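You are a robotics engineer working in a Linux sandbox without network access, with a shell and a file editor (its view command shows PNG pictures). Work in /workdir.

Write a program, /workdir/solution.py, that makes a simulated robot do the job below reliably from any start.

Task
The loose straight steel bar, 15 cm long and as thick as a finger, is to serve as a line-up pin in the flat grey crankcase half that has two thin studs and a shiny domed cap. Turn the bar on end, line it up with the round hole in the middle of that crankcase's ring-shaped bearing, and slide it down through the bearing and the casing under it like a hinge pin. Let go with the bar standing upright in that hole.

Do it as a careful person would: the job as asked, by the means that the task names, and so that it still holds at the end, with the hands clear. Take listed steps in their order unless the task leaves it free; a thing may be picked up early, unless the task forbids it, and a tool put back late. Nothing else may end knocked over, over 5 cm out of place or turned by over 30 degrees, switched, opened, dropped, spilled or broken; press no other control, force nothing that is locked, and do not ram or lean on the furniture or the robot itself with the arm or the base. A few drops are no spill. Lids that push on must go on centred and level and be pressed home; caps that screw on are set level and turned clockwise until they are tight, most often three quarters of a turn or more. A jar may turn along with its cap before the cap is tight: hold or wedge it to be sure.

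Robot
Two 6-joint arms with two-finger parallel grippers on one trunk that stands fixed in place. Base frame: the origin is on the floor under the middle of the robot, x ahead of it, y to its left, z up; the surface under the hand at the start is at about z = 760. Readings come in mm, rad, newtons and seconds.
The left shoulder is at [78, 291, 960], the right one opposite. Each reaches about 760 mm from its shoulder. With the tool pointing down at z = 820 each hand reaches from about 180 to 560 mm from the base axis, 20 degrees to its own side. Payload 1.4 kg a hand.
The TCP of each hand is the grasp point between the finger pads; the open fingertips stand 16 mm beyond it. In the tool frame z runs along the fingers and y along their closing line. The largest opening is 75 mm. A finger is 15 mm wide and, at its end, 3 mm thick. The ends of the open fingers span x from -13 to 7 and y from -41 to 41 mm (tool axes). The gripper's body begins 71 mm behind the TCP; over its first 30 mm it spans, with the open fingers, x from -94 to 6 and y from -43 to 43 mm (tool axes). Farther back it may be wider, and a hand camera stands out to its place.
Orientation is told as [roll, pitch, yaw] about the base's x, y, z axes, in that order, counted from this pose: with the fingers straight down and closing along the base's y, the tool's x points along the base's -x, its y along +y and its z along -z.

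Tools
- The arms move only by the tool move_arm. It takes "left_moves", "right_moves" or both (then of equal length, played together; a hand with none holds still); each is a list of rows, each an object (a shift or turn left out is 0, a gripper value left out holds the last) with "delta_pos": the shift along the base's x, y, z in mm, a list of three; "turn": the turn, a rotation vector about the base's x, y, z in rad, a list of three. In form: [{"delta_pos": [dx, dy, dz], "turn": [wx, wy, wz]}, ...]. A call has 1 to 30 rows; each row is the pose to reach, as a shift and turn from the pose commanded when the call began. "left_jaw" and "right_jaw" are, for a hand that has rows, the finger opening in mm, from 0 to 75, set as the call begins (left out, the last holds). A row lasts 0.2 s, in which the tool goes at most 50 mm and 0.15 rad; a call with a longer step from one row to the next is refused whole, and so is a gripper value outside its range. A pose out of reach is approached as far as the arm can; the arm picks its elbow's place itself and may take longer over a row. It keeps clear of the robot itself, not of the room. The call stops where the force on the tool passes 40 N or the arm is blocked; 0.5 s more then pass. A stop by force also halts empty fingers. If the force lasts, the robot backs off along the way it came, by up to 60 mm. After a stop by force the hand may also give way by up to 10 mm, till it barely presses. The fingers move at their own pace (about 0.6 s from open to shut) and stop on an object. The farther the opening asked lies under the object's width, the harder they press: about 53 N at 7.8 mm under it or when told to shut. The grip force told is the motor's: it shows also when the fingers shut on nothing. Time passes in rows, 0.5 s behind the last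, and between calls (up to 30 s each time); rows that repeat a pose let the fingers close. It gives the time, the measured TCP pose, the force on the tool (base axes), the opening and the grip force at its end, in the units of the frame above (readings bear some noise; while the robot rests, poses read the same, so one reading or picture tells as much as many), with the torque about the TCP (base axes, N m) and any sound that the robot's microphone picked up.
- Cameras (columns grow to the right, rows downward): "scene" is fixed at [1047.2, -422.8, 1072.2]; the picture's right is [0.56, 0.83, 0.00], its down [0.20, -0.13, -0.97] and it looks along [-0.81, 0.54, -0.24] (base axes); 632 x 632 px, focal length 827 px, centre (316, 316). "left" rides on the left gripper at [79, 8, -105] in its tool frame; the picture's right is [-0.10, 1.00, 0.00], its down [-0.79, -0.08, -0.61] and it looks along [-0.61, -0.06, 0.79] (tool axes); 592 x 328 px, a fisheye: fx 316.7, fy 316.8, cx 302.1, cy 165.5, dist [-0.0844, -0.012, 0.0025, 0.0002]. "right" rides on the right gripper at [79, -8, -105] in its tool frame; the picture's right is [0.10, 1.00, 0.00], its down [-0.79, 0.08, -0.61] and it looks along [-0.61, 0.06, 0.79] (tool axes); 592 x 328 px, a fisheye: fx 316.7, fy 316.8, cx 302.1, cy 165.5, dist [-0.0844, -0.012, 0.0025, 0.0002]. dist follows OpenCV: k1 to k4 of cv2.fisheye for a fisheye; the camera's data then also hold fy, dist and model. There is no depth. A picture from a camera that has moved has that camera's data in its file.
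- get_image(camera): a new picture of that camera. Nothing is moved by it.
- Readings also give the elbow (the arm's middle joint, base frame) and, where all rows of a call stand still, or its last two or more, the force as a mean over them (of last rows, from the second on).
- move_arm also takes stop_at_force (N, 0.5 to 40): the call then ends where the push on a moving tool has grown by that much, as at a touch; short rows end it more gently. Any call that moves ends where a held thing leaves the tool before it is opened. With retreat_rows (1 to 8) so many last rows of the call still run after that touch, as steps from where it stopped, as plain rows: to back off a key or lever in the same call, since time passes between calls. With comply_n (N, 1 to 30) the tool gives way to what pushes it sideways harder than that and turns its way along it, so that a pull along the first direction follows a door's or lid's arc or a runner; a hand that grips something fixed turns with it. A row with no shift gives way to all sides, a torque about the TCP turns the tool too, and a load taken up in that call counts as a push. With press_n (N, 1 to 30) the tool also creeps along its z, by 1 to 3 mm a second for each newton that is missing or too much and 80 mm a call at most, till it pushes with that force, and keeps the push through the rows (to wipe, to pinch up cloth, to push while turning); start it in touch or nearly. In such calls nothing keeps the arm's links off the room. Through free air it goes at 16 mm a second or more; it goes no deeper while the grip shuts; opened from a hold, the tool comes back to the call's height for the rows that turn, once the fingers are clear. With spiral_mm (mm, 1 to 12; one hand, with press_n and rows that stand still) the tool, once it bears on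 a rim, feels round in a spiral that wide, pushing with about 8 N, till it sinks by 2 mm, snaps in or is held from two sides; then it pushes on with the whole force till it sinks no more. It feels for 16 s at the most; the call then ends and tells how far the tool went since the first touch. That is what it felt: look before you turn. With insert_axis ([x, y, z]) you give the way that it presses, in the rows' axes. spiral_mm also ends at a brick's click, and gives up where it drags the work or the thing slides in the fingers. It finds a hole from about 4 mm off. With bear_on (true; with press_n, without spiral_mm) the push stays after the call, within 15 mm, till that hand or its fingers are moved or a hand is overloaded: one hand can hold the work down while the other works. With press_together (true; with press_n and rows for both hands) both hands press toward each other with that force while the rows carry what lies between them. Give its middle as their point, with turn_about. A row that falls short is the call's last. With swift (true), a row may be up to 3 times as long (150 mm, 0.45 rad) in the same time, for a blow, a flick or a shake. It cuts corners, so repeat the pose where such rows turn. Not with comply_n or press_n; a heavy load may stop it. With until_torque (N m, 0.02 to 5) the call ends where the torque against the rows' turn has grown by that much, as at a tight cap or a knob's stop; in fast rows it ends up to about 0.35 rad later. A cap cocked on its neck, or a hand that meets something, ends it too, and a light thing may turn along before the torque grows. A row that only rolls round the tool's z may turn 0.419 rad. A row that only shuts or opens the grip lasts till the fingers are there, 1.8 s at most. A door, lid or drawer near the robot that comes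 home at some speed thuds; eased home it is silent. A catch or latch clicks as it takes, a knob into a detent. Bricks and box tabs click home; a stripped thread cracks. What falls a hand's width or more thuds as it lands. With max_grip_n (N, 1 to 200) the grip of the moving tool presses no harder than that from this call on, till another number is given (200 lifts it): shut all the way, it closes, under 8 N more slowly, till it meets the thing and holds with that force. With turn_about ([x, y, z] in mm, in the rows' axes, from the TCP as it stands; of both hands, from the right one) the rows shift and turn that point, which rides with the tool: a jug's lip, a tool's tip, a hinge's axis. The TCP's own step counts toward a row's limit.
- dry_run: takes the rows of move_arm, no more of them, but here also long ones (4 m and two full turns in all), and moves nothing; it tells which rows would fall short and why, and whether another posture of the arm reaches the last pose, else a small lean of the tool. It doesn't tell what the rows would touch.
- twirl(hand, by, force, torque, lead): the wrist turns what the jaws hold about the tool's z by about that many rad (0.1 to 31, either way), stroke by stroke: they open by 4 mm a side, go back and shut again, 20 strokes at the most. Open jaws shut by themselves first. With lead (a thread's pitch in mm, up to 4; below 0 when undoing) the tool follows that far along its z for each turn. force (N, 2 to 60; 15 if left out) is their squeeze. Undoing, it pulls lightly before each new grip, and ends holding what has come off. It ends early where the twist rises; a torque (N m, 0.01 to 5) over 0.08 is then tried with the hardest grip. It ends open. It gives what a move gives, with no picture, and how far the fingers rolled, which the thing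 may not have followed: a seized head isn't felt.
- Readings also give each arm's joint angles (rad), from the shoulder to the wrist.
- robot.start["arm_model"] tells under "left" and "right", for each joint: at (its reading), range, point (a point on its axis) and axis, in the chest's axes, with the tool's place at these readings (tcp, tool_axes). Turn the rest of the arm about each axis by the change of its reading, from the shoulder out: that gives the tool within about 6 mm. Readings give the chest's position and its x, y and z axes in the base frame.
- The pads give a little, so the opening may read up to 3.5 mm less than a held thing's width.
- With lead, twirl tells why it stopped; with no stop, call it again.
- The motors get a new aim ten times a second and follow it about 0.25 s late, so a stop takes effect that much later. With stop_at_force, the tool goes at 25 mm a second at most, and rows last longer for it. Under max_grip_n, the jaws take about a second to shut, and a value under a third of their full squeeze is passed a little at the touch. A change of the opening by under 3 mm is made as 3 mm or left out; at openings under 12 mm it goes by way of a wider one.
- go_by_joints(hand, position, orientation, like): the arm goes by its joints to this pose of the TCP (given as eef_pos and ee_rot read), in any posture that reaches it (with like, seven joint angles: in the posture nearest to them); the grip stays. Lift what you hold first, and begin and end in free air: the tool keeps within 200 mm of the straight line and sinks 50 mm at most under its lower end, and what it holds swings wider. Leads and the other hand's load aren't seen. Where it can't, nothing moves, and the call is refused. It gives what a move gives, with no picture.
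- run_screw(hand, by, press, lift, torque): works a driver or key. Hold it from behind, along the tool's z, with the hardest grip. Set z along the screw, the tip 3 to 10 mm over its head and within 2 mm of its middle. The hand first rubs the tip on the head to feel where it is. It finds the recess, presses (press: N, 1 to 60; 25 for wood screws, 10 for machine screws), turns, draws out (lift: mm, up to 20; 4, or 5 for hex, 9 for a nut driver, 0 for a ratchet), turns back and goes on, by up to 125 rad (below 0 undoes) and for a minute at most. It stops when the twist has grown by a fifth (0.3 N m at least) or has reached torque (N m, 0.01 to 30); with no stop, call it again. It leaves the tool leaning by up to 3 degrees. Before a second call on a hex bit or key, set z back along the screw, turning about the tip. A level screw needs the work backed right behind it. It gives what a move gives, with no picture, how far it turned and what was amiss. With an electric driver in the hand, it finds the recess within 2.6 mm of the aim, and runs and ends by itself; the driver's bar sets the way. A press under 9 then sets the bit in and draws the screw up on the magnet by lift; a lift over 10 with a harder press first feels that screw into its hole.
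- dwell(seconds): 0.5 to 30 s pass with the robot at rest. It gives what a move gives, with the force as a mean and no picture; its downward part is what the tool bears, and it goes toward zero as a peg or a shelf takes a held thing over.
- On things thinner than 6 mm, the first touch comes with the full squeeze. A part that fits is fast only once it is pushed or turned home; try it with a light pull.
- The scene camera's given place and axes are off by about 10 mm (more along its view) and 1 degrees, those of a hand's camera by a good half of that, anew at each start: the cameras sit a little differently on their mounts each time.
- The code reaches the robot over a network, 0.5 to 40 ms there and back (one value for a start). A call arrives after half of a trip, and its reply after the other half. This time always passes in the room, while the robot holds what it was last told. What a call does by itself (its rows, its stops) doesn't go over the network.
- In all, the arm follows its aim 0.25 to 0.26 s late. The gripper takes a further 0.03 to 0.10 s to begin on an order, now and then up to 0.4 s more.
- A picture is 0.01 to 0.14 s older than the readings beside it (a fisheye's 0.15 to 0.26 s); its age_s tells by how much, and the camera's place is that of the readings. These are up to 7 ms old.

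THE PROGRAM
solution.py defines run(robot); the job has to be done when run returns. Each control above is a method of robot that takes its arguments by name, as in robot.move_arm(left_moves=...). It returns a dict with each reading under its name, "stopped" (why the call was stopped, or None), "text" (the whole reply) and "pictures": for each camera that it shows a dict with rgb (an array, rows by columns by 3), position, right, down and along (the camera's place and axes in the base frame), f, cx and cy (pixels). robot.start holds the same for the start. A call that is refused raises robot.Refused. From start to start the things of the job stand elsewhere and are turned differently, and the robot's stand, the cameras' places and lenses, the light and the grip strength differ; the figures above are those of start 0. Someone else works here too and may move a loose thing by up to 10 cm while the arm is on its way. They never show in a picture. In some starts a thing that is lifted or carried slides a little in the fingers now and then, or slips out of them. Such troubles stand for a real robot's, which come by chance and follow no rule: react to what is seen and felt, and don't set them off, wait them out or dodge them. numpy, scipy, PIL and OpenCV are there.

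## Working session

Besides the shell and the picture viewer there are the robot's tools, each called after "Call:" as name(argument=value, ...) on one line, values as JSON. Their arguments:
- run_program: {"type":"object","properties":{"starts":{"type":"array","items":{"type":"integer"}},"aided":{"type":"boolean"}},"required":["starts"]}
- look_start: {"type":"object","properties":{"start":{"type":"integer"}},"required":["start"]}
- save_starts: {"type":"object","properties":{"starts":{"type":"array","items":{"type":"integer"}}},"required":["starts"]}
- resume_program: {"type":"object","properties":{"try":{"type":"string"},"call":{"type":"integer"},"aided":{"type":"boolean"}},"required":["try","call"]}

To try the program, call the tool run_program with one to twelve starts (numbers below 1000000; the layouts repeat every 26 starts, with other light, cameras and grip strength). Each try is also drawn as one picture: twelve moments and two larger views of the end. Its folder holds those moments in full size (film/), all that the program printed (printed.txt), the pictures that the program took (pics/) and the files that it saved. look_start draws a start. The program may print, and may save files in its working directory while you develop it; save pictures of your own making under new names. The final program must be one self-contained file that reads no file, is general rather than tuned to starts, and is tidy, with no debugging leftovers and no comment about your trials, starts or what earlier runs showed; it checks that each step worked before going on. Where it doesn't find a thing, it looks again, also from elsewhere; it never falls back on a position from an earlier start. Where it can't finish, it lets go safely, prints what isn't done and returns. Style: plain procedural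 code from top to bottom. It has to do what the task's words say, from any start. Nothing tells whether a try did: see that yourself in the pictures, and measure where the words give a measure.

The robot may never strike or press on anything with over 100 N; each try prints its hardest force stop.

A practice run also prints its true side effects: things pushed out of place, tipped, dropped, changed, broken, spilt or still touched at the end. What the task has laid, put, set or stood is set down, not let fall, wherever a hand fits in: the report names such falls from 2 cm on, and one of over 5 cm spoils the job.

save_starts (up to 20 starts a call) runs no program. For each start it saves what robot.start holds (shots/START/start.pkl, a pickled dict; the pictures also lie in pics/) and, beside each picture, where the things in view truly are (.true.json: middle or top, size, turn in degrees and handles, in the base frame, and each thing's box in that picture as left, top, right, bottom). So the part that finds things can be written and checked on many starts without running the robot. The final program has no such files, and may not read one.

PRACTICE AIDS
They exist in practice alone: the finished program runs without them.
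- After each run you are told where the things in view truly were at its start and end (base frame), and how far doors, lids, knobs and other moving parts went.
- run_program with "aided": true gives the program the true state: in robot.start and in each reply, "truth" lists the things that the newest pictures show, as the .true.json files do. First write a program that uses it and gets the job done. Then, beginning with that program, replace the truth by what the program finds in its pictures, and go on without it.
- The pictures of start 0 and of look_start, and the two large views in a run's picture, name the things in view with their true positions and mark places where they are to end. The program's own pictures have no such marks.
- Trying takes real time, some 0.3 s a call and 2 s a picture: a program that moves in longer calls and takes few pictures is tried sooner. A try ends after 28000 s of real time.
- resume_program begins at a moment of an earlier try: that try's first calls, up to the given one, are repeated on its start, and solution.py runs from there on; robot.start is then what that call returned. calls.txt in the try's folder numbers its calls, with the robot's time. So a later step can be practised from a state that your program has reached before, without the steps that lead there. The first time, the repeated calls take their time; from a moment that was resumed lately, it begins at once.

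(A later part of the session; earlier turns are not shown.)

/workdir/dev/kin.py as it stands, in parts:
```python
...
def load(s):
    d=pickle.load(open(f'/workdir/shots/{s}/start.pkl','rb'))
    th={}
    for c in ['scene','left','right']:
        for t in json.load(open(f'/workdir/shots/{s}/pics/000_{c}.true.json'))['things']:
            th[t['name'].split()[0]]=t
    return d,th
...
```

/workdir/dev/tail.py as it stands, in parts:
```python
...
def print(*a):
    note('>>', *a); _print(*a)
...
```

View /workdir/dev/v336.png

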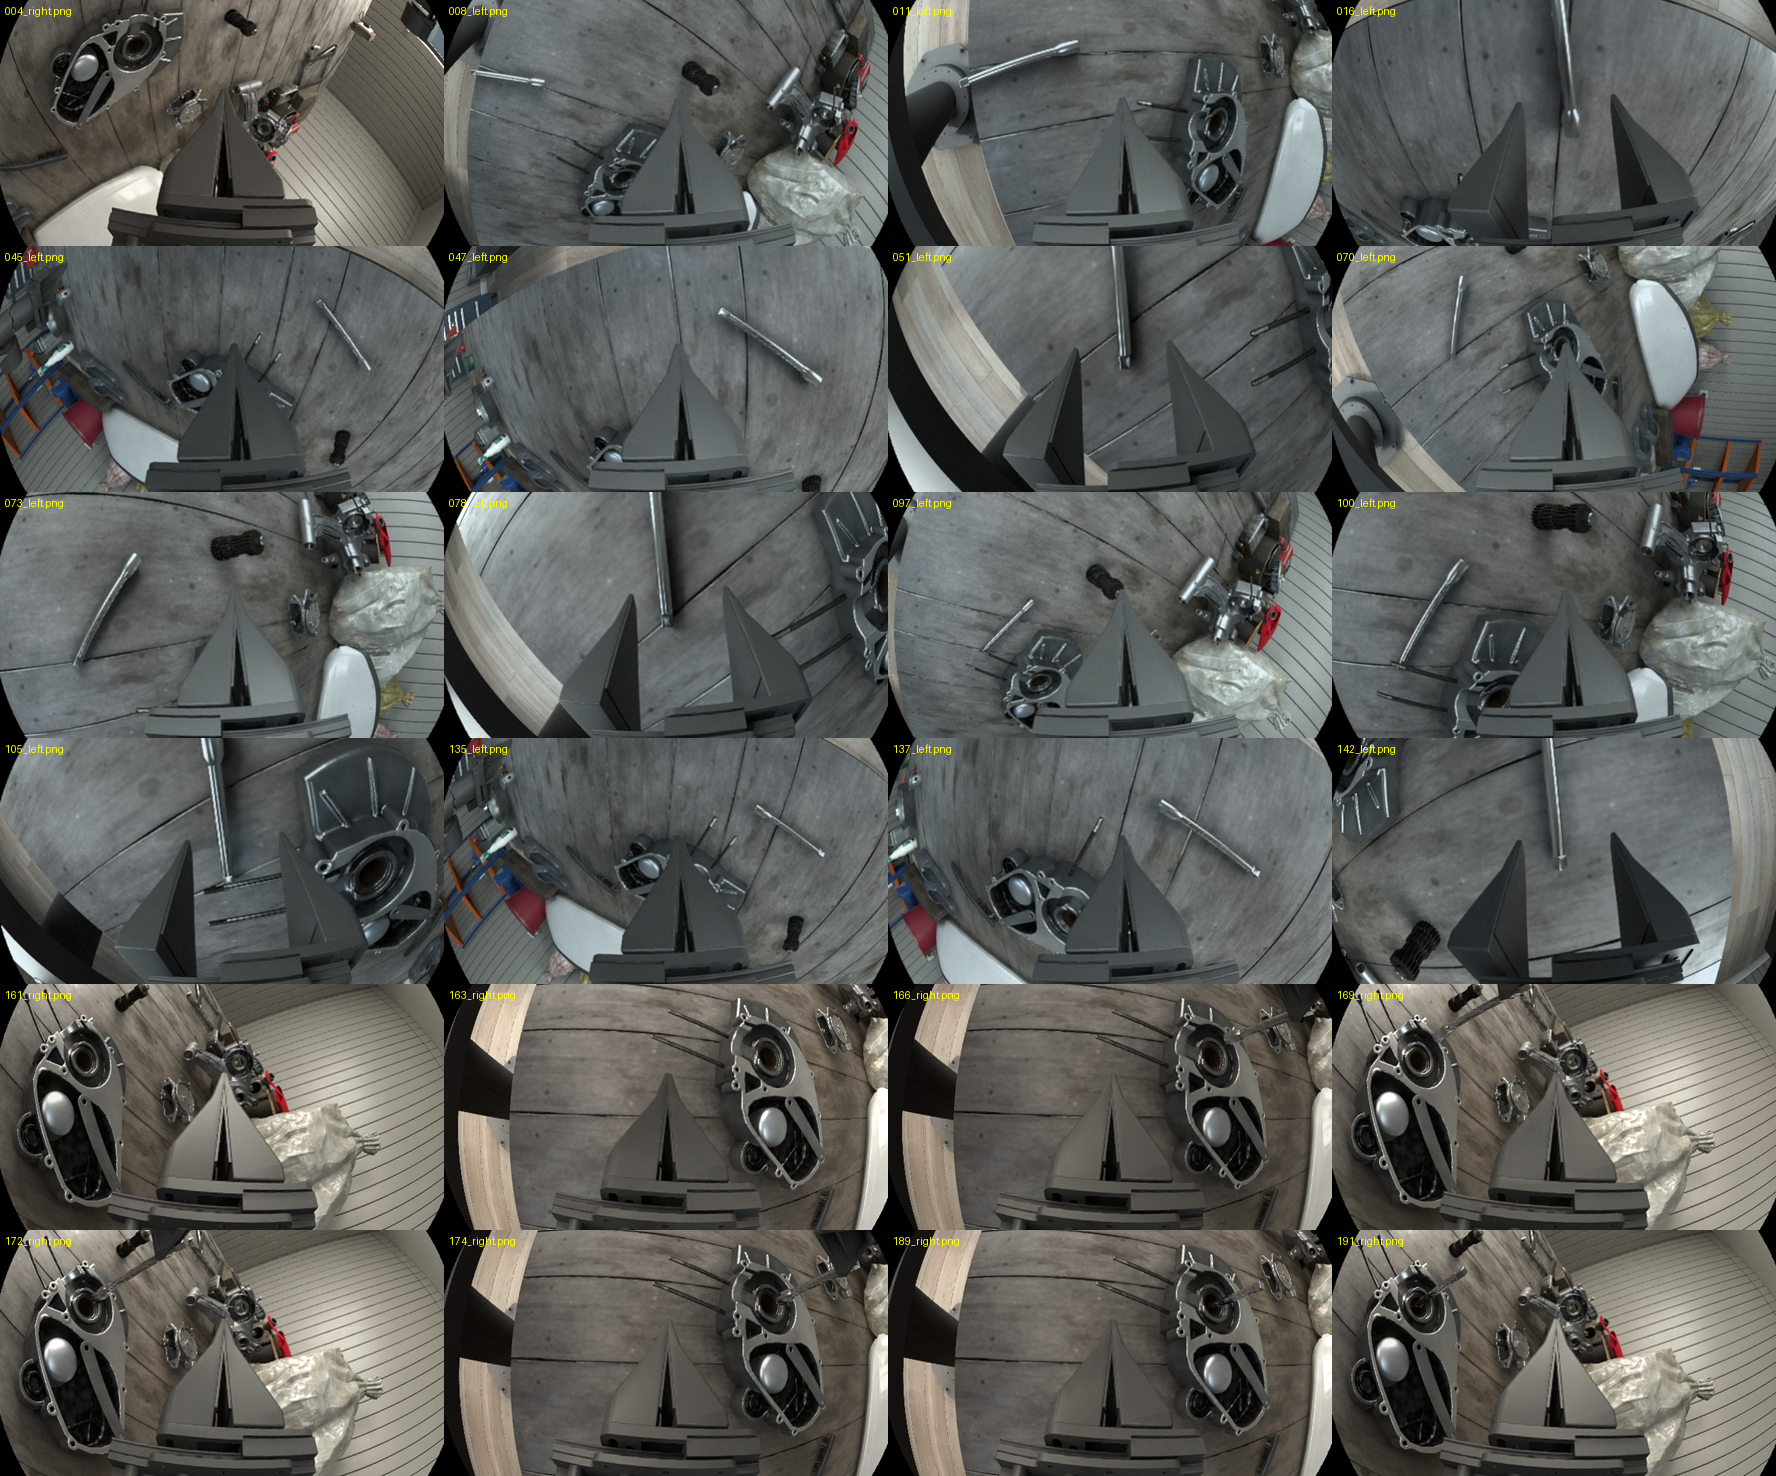

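```bash
cd /workdir && python3 - <<'P'
from PIL import Image, ImageDraw
import numpy as np, cv2, json
d='runs/034_start336/pics/'
def g(k): return np.array(Image.open(d+k+'.png').convert('L'),np.float32)
def sh(a,b,box):
    x0,y0,x1,y1=box; w=cv2.createHanningWindow((x1-x0,y1-y0),cv2.CV_32F)
    return np.round(cv2.phaseCorrelate(g(a)[y0:y1,x0:x1].copy(),g(b)[y0:y1,x0:x1].copy(),w)[0],1)
for b in ('166_right','174_right','189_right'):
    print(b,'case',sh('163_right',b,(385,140,500,280)),'bench',sh('163_right',b,(90,20,250,220)), json.load(open(d+b+'.json'))['position'])
for b in ('169_right','172_right','191_right'):
    print(b,'case',sh('161_right',b,(30,130,170,290)),'clutter',sh('161_right',b,(330,150,520,280)))
W=Image.new('RGB',(1500,600))
for i,(k,box) in enumerate((('174_right',(385,10,535,190)),('189_right',(385,10,535,190)),('191_right',(50,10,200,190)))):
    im=Image.open(d+k+'.png').convert('RGB').crop(box).resize((500,600),Image.LANCZOS); ImageDraw.Draw(im).text((5,5),k,fill=(255,255,0)); W.paste(im,(i*500,0))
W.save('dev/v.png')
P
```

```text
166_right case [ 0. -0.] bench [ 0. -0.] [391.6, -97.5, 1050.9]
174_right case [1.4 0.6] bench [1.5 1. ] [391.5, -98.0, 1051.6]
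189_right case [1.5 0.6] bench [1.5 1.1] [391.5, -98.0, 1051.6]
169_right case [3.4 1.1] clutter [ 3.9 -1.4]
172_right case [3.5 1.1] clutter [ 3.9 -1.3]
191_right case [3.8 0.3] clutter [ 3.3 -0.5]
```

View /workdir/dev/v.png

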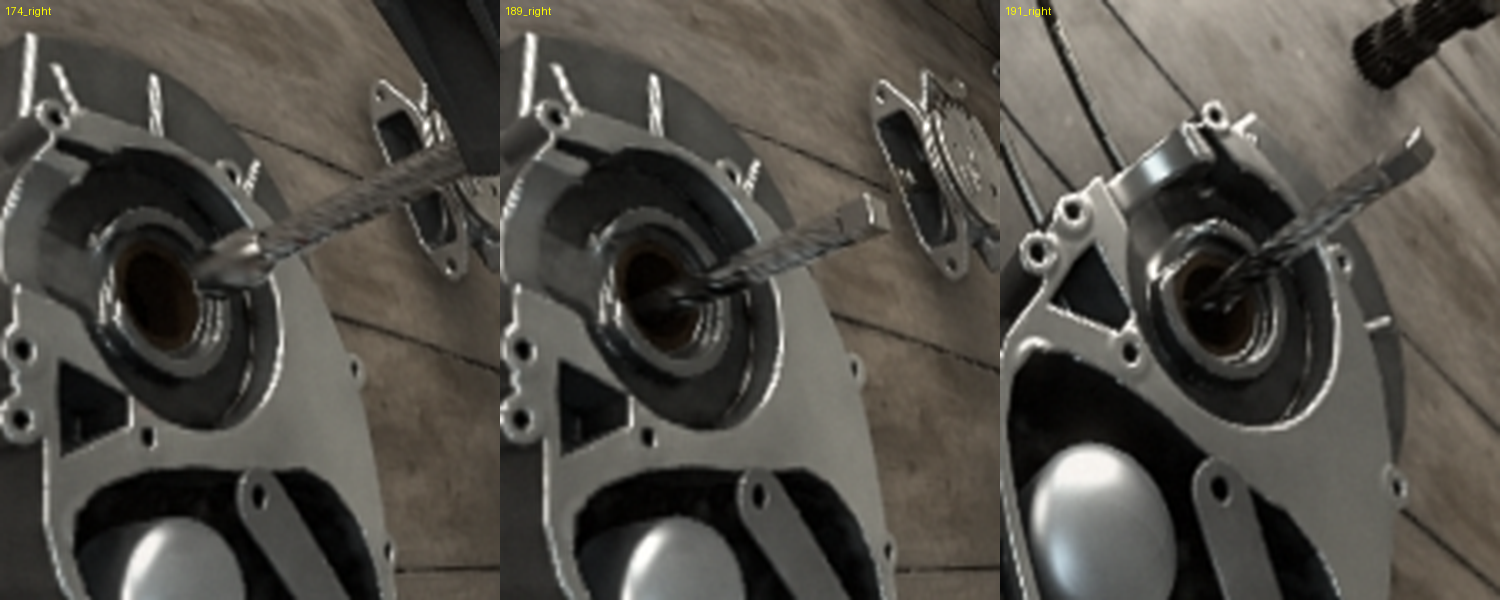

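```bash
cd /workdir && python3 - <<'P'
from PIL import Image, ImageDraw
import numpy as np, cv2, glob
fs=sorted(glob.glob('runs/034_start336/film/*.png'))
I=[np.array(Image.open(f).convert('L'),np.float32) for f in fs]; print(I[0].shape)
s=I[0].shape[0]/400
x0,y0,x1,y1=[int(v*s) for v in (62,198,112,256)]
w=cv2.createHanningWindow((x1-x0,y1-y0),cv2.CV_32F)
for f,i in zip(fs,I): print(f[-12:],np.round(cv2.phaseCorrelate(I[0][y0:y1,x0:x1].copy(),i[y0:y1,x0:x1].copy(),w)[0],1))
W=Image.new('RGB',(1600,400))
for j,k in enumerate((5,6,7,8)):
    im=Image.open(fs[k]).convert('RGB').crop([int(v*s) for v in (50,160,190,300)]).resize((400,400),Image.LANCZOS); ImageDraw.Draw(im).text((5,5),fs[k][-12:],fill=(255,255,0)); W.paste(im,(j*400,0))
W.save('dev/v.png')
P
sed -n 72,110p runs/034_start336/calls.txt | tr '\n' ';'
```

```text
(400, 640)
lm/00_0s.png [25. 30.]
m/01_18s.png [25. 30.]
m/02_36s.png [25. 30.]
m/03_54s.png [25. 30.]
m/04_76s.png [25. 30.]
m/05_95s.png [25. 30.]
/06_112s.png [25. 30.]
/07_134s.png [25. 30.]
/08_163s.png [25. 30.]
/09_195s.png [25. 30.]
/10_230s.png [25. 30.]
/11_256s.png [25. 30.]
72 103.2 s move_arm;73 103.9 s move_arm;74 105.8 s move_arm;75 107.6 s move_arm;76 112.2 s move_arm;77 113.4 s move_arm;78 116.1 s move_arm;79 116.1 s get_image;80 120.5 s move_arm;81 120.5 s get_image;82 126.0 s move_arm;83 127.5 s move_arm;84 128.5 s move_arm;85 128.5 s get_image;86 129.8 s move_arm;87 130.8 s move_arm;88 131.5 s move_arm;89 132.2 s move_arm;90 132.9 s move_arm;91 133.7 s move_arm;92 134.4 s move_arm;93 135.1 s move_arm;94 135.9 s move_arm;95 138.0 s move_arm;96 139.7 s move_arm;97 146.3 s move_arm;98 151.4 s move_arm;99 152.4 s move_arm;100 153.3 s move_arm;101 154.2 s move_arm;102 155.2 s move_arm;103 155.9 s move_arm;104 156.6 s move_arm;105 157.4 s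 move_arm;106 158.1 s move_arm;107 159.8 s move_arm;108 161.1 s move_arm;109 162.7 s move_arm;110 166.2 s move_arm;
```

View /workdir/dev/v.png

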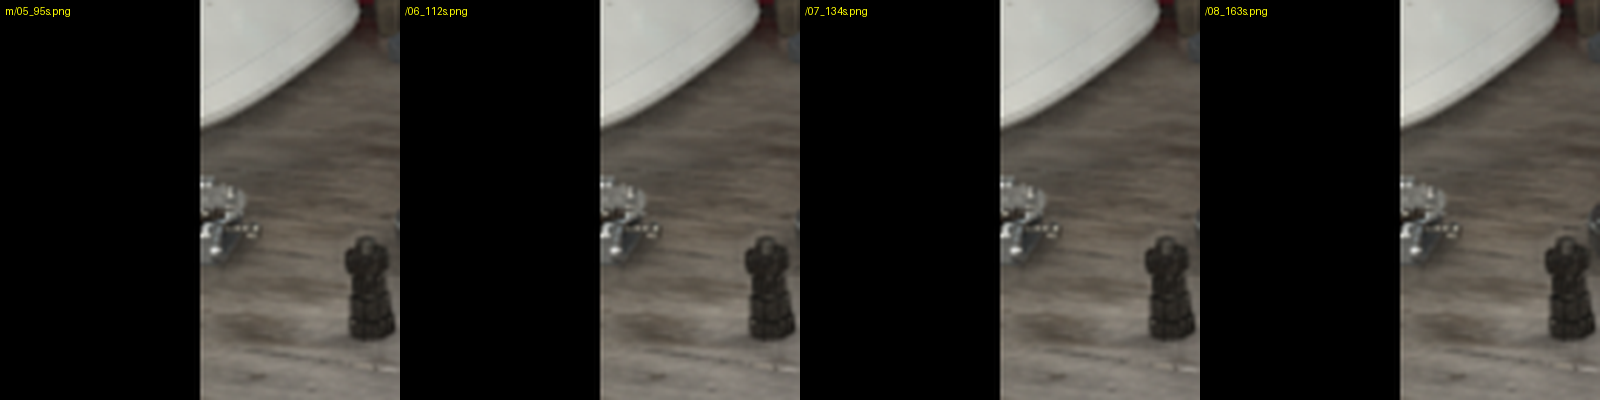

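```bash
cd /workdir && python3 - <<'P'
from PIL import Image, ImageDraw
import numpy as np, cv2, glob
fs=sorted(glob.glob('runs/034_start336/film/*.png'))
I=[np.array(Image.open(f).convert('L'),np.float32) for f in fs]
x0,y0,x1,y1=186,204,226,254
w=cv2.createHanningWindow((x1-x0,y1-y0),cv2.CV_32F)
for f,i in zip(fs,I): print(f[-12:],np.round(cv2.phaseCorrelate(I[0][y0:y1,x0:x1].copy(),i[y0:y1,x0:x1].copy(),w)[0],1))
W=Image.new('RGB',(1600,400))
for j,k in enumerate((5,6,7,8)):
    im=Image.open(fs[k]).convert('RGB').crop((170,160,310,300)).resize((400,400),Image.LANCZOS); ImageDraw.Draw(im).text((5,5),fs[k][-12:],fill=(255,255,0)); W.paste(im,(j*400,0))
W.save('dev/v.png')
P
for d in runs/032_* runs/033_* runs/034_*; do echo "$(grep -c 'slipped out' $d/printed.txt) $(grep -c 'picked up there' $d/printed.txt) $(grep -c '^Done' $d/printed.txt)"; done | awk '{s+=$1; a+=($1>0); m+=$2; b+=($2>0); d+=$3} END {print "slips",s,"in",a,"| misses",m,"in",b,"| done",d,"of",NR}'; md5sum solution.py dev/final_v2.py runs/034_start336/solution.py; grep -nE "DEBUG|note\(|truth|open\(|pickle" solution.py
```

```text
lm/00_0s.png [0. 0.]
m/01_18s.png [-0.3  0.4]
m/02_36s.png [-0.3  0.4]
m/03_54s.png [-0.3  0.4]
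m/04_76s.png [-0.3  0.4]
m/05_95s.png [-0.3  0.4]
/06_112s.png [-0.3  0.4]
/07_134s.png [-0.3  0.4]
/08_163s.png [-2.3  0.1]
/09_195s.png [-2.2  0.1]
/10_230s.png [-2.2  0.1]
/11_256s.png [-2.6 -0. ]
slips 12 in 7 | misses 10 in 9 | done 26 of 26
7532e3245d678ef263514b111aad185e  solution.py
7532e3245d678ef263514b111aad185e  dev/final_v2.py
7532e3245d678ef263514b111aad185e  runs/034_start336/solution.py
```

View /workdir/dev/v.png

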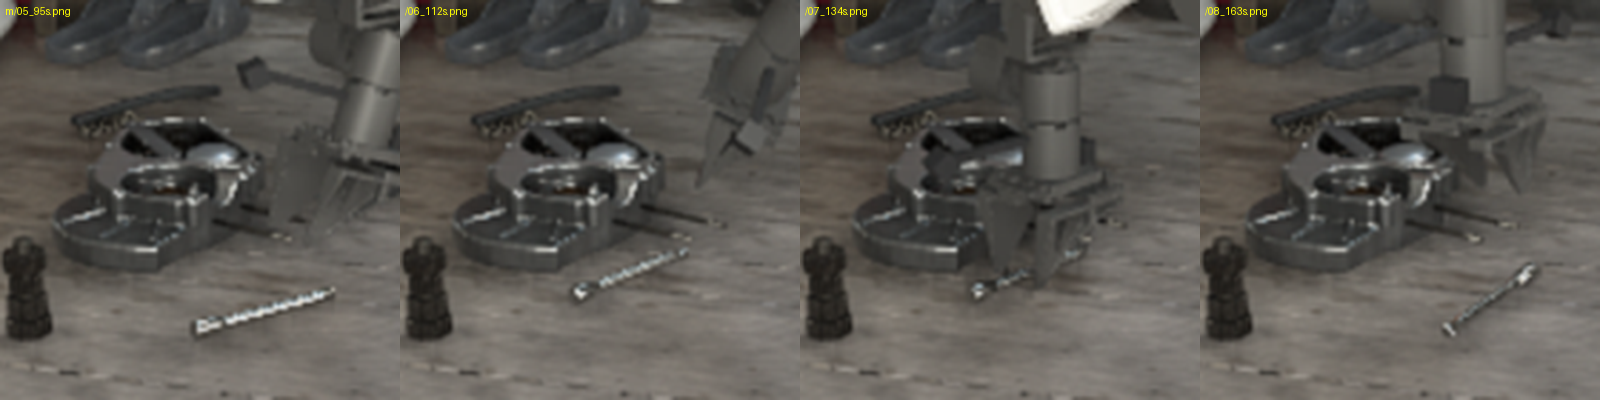

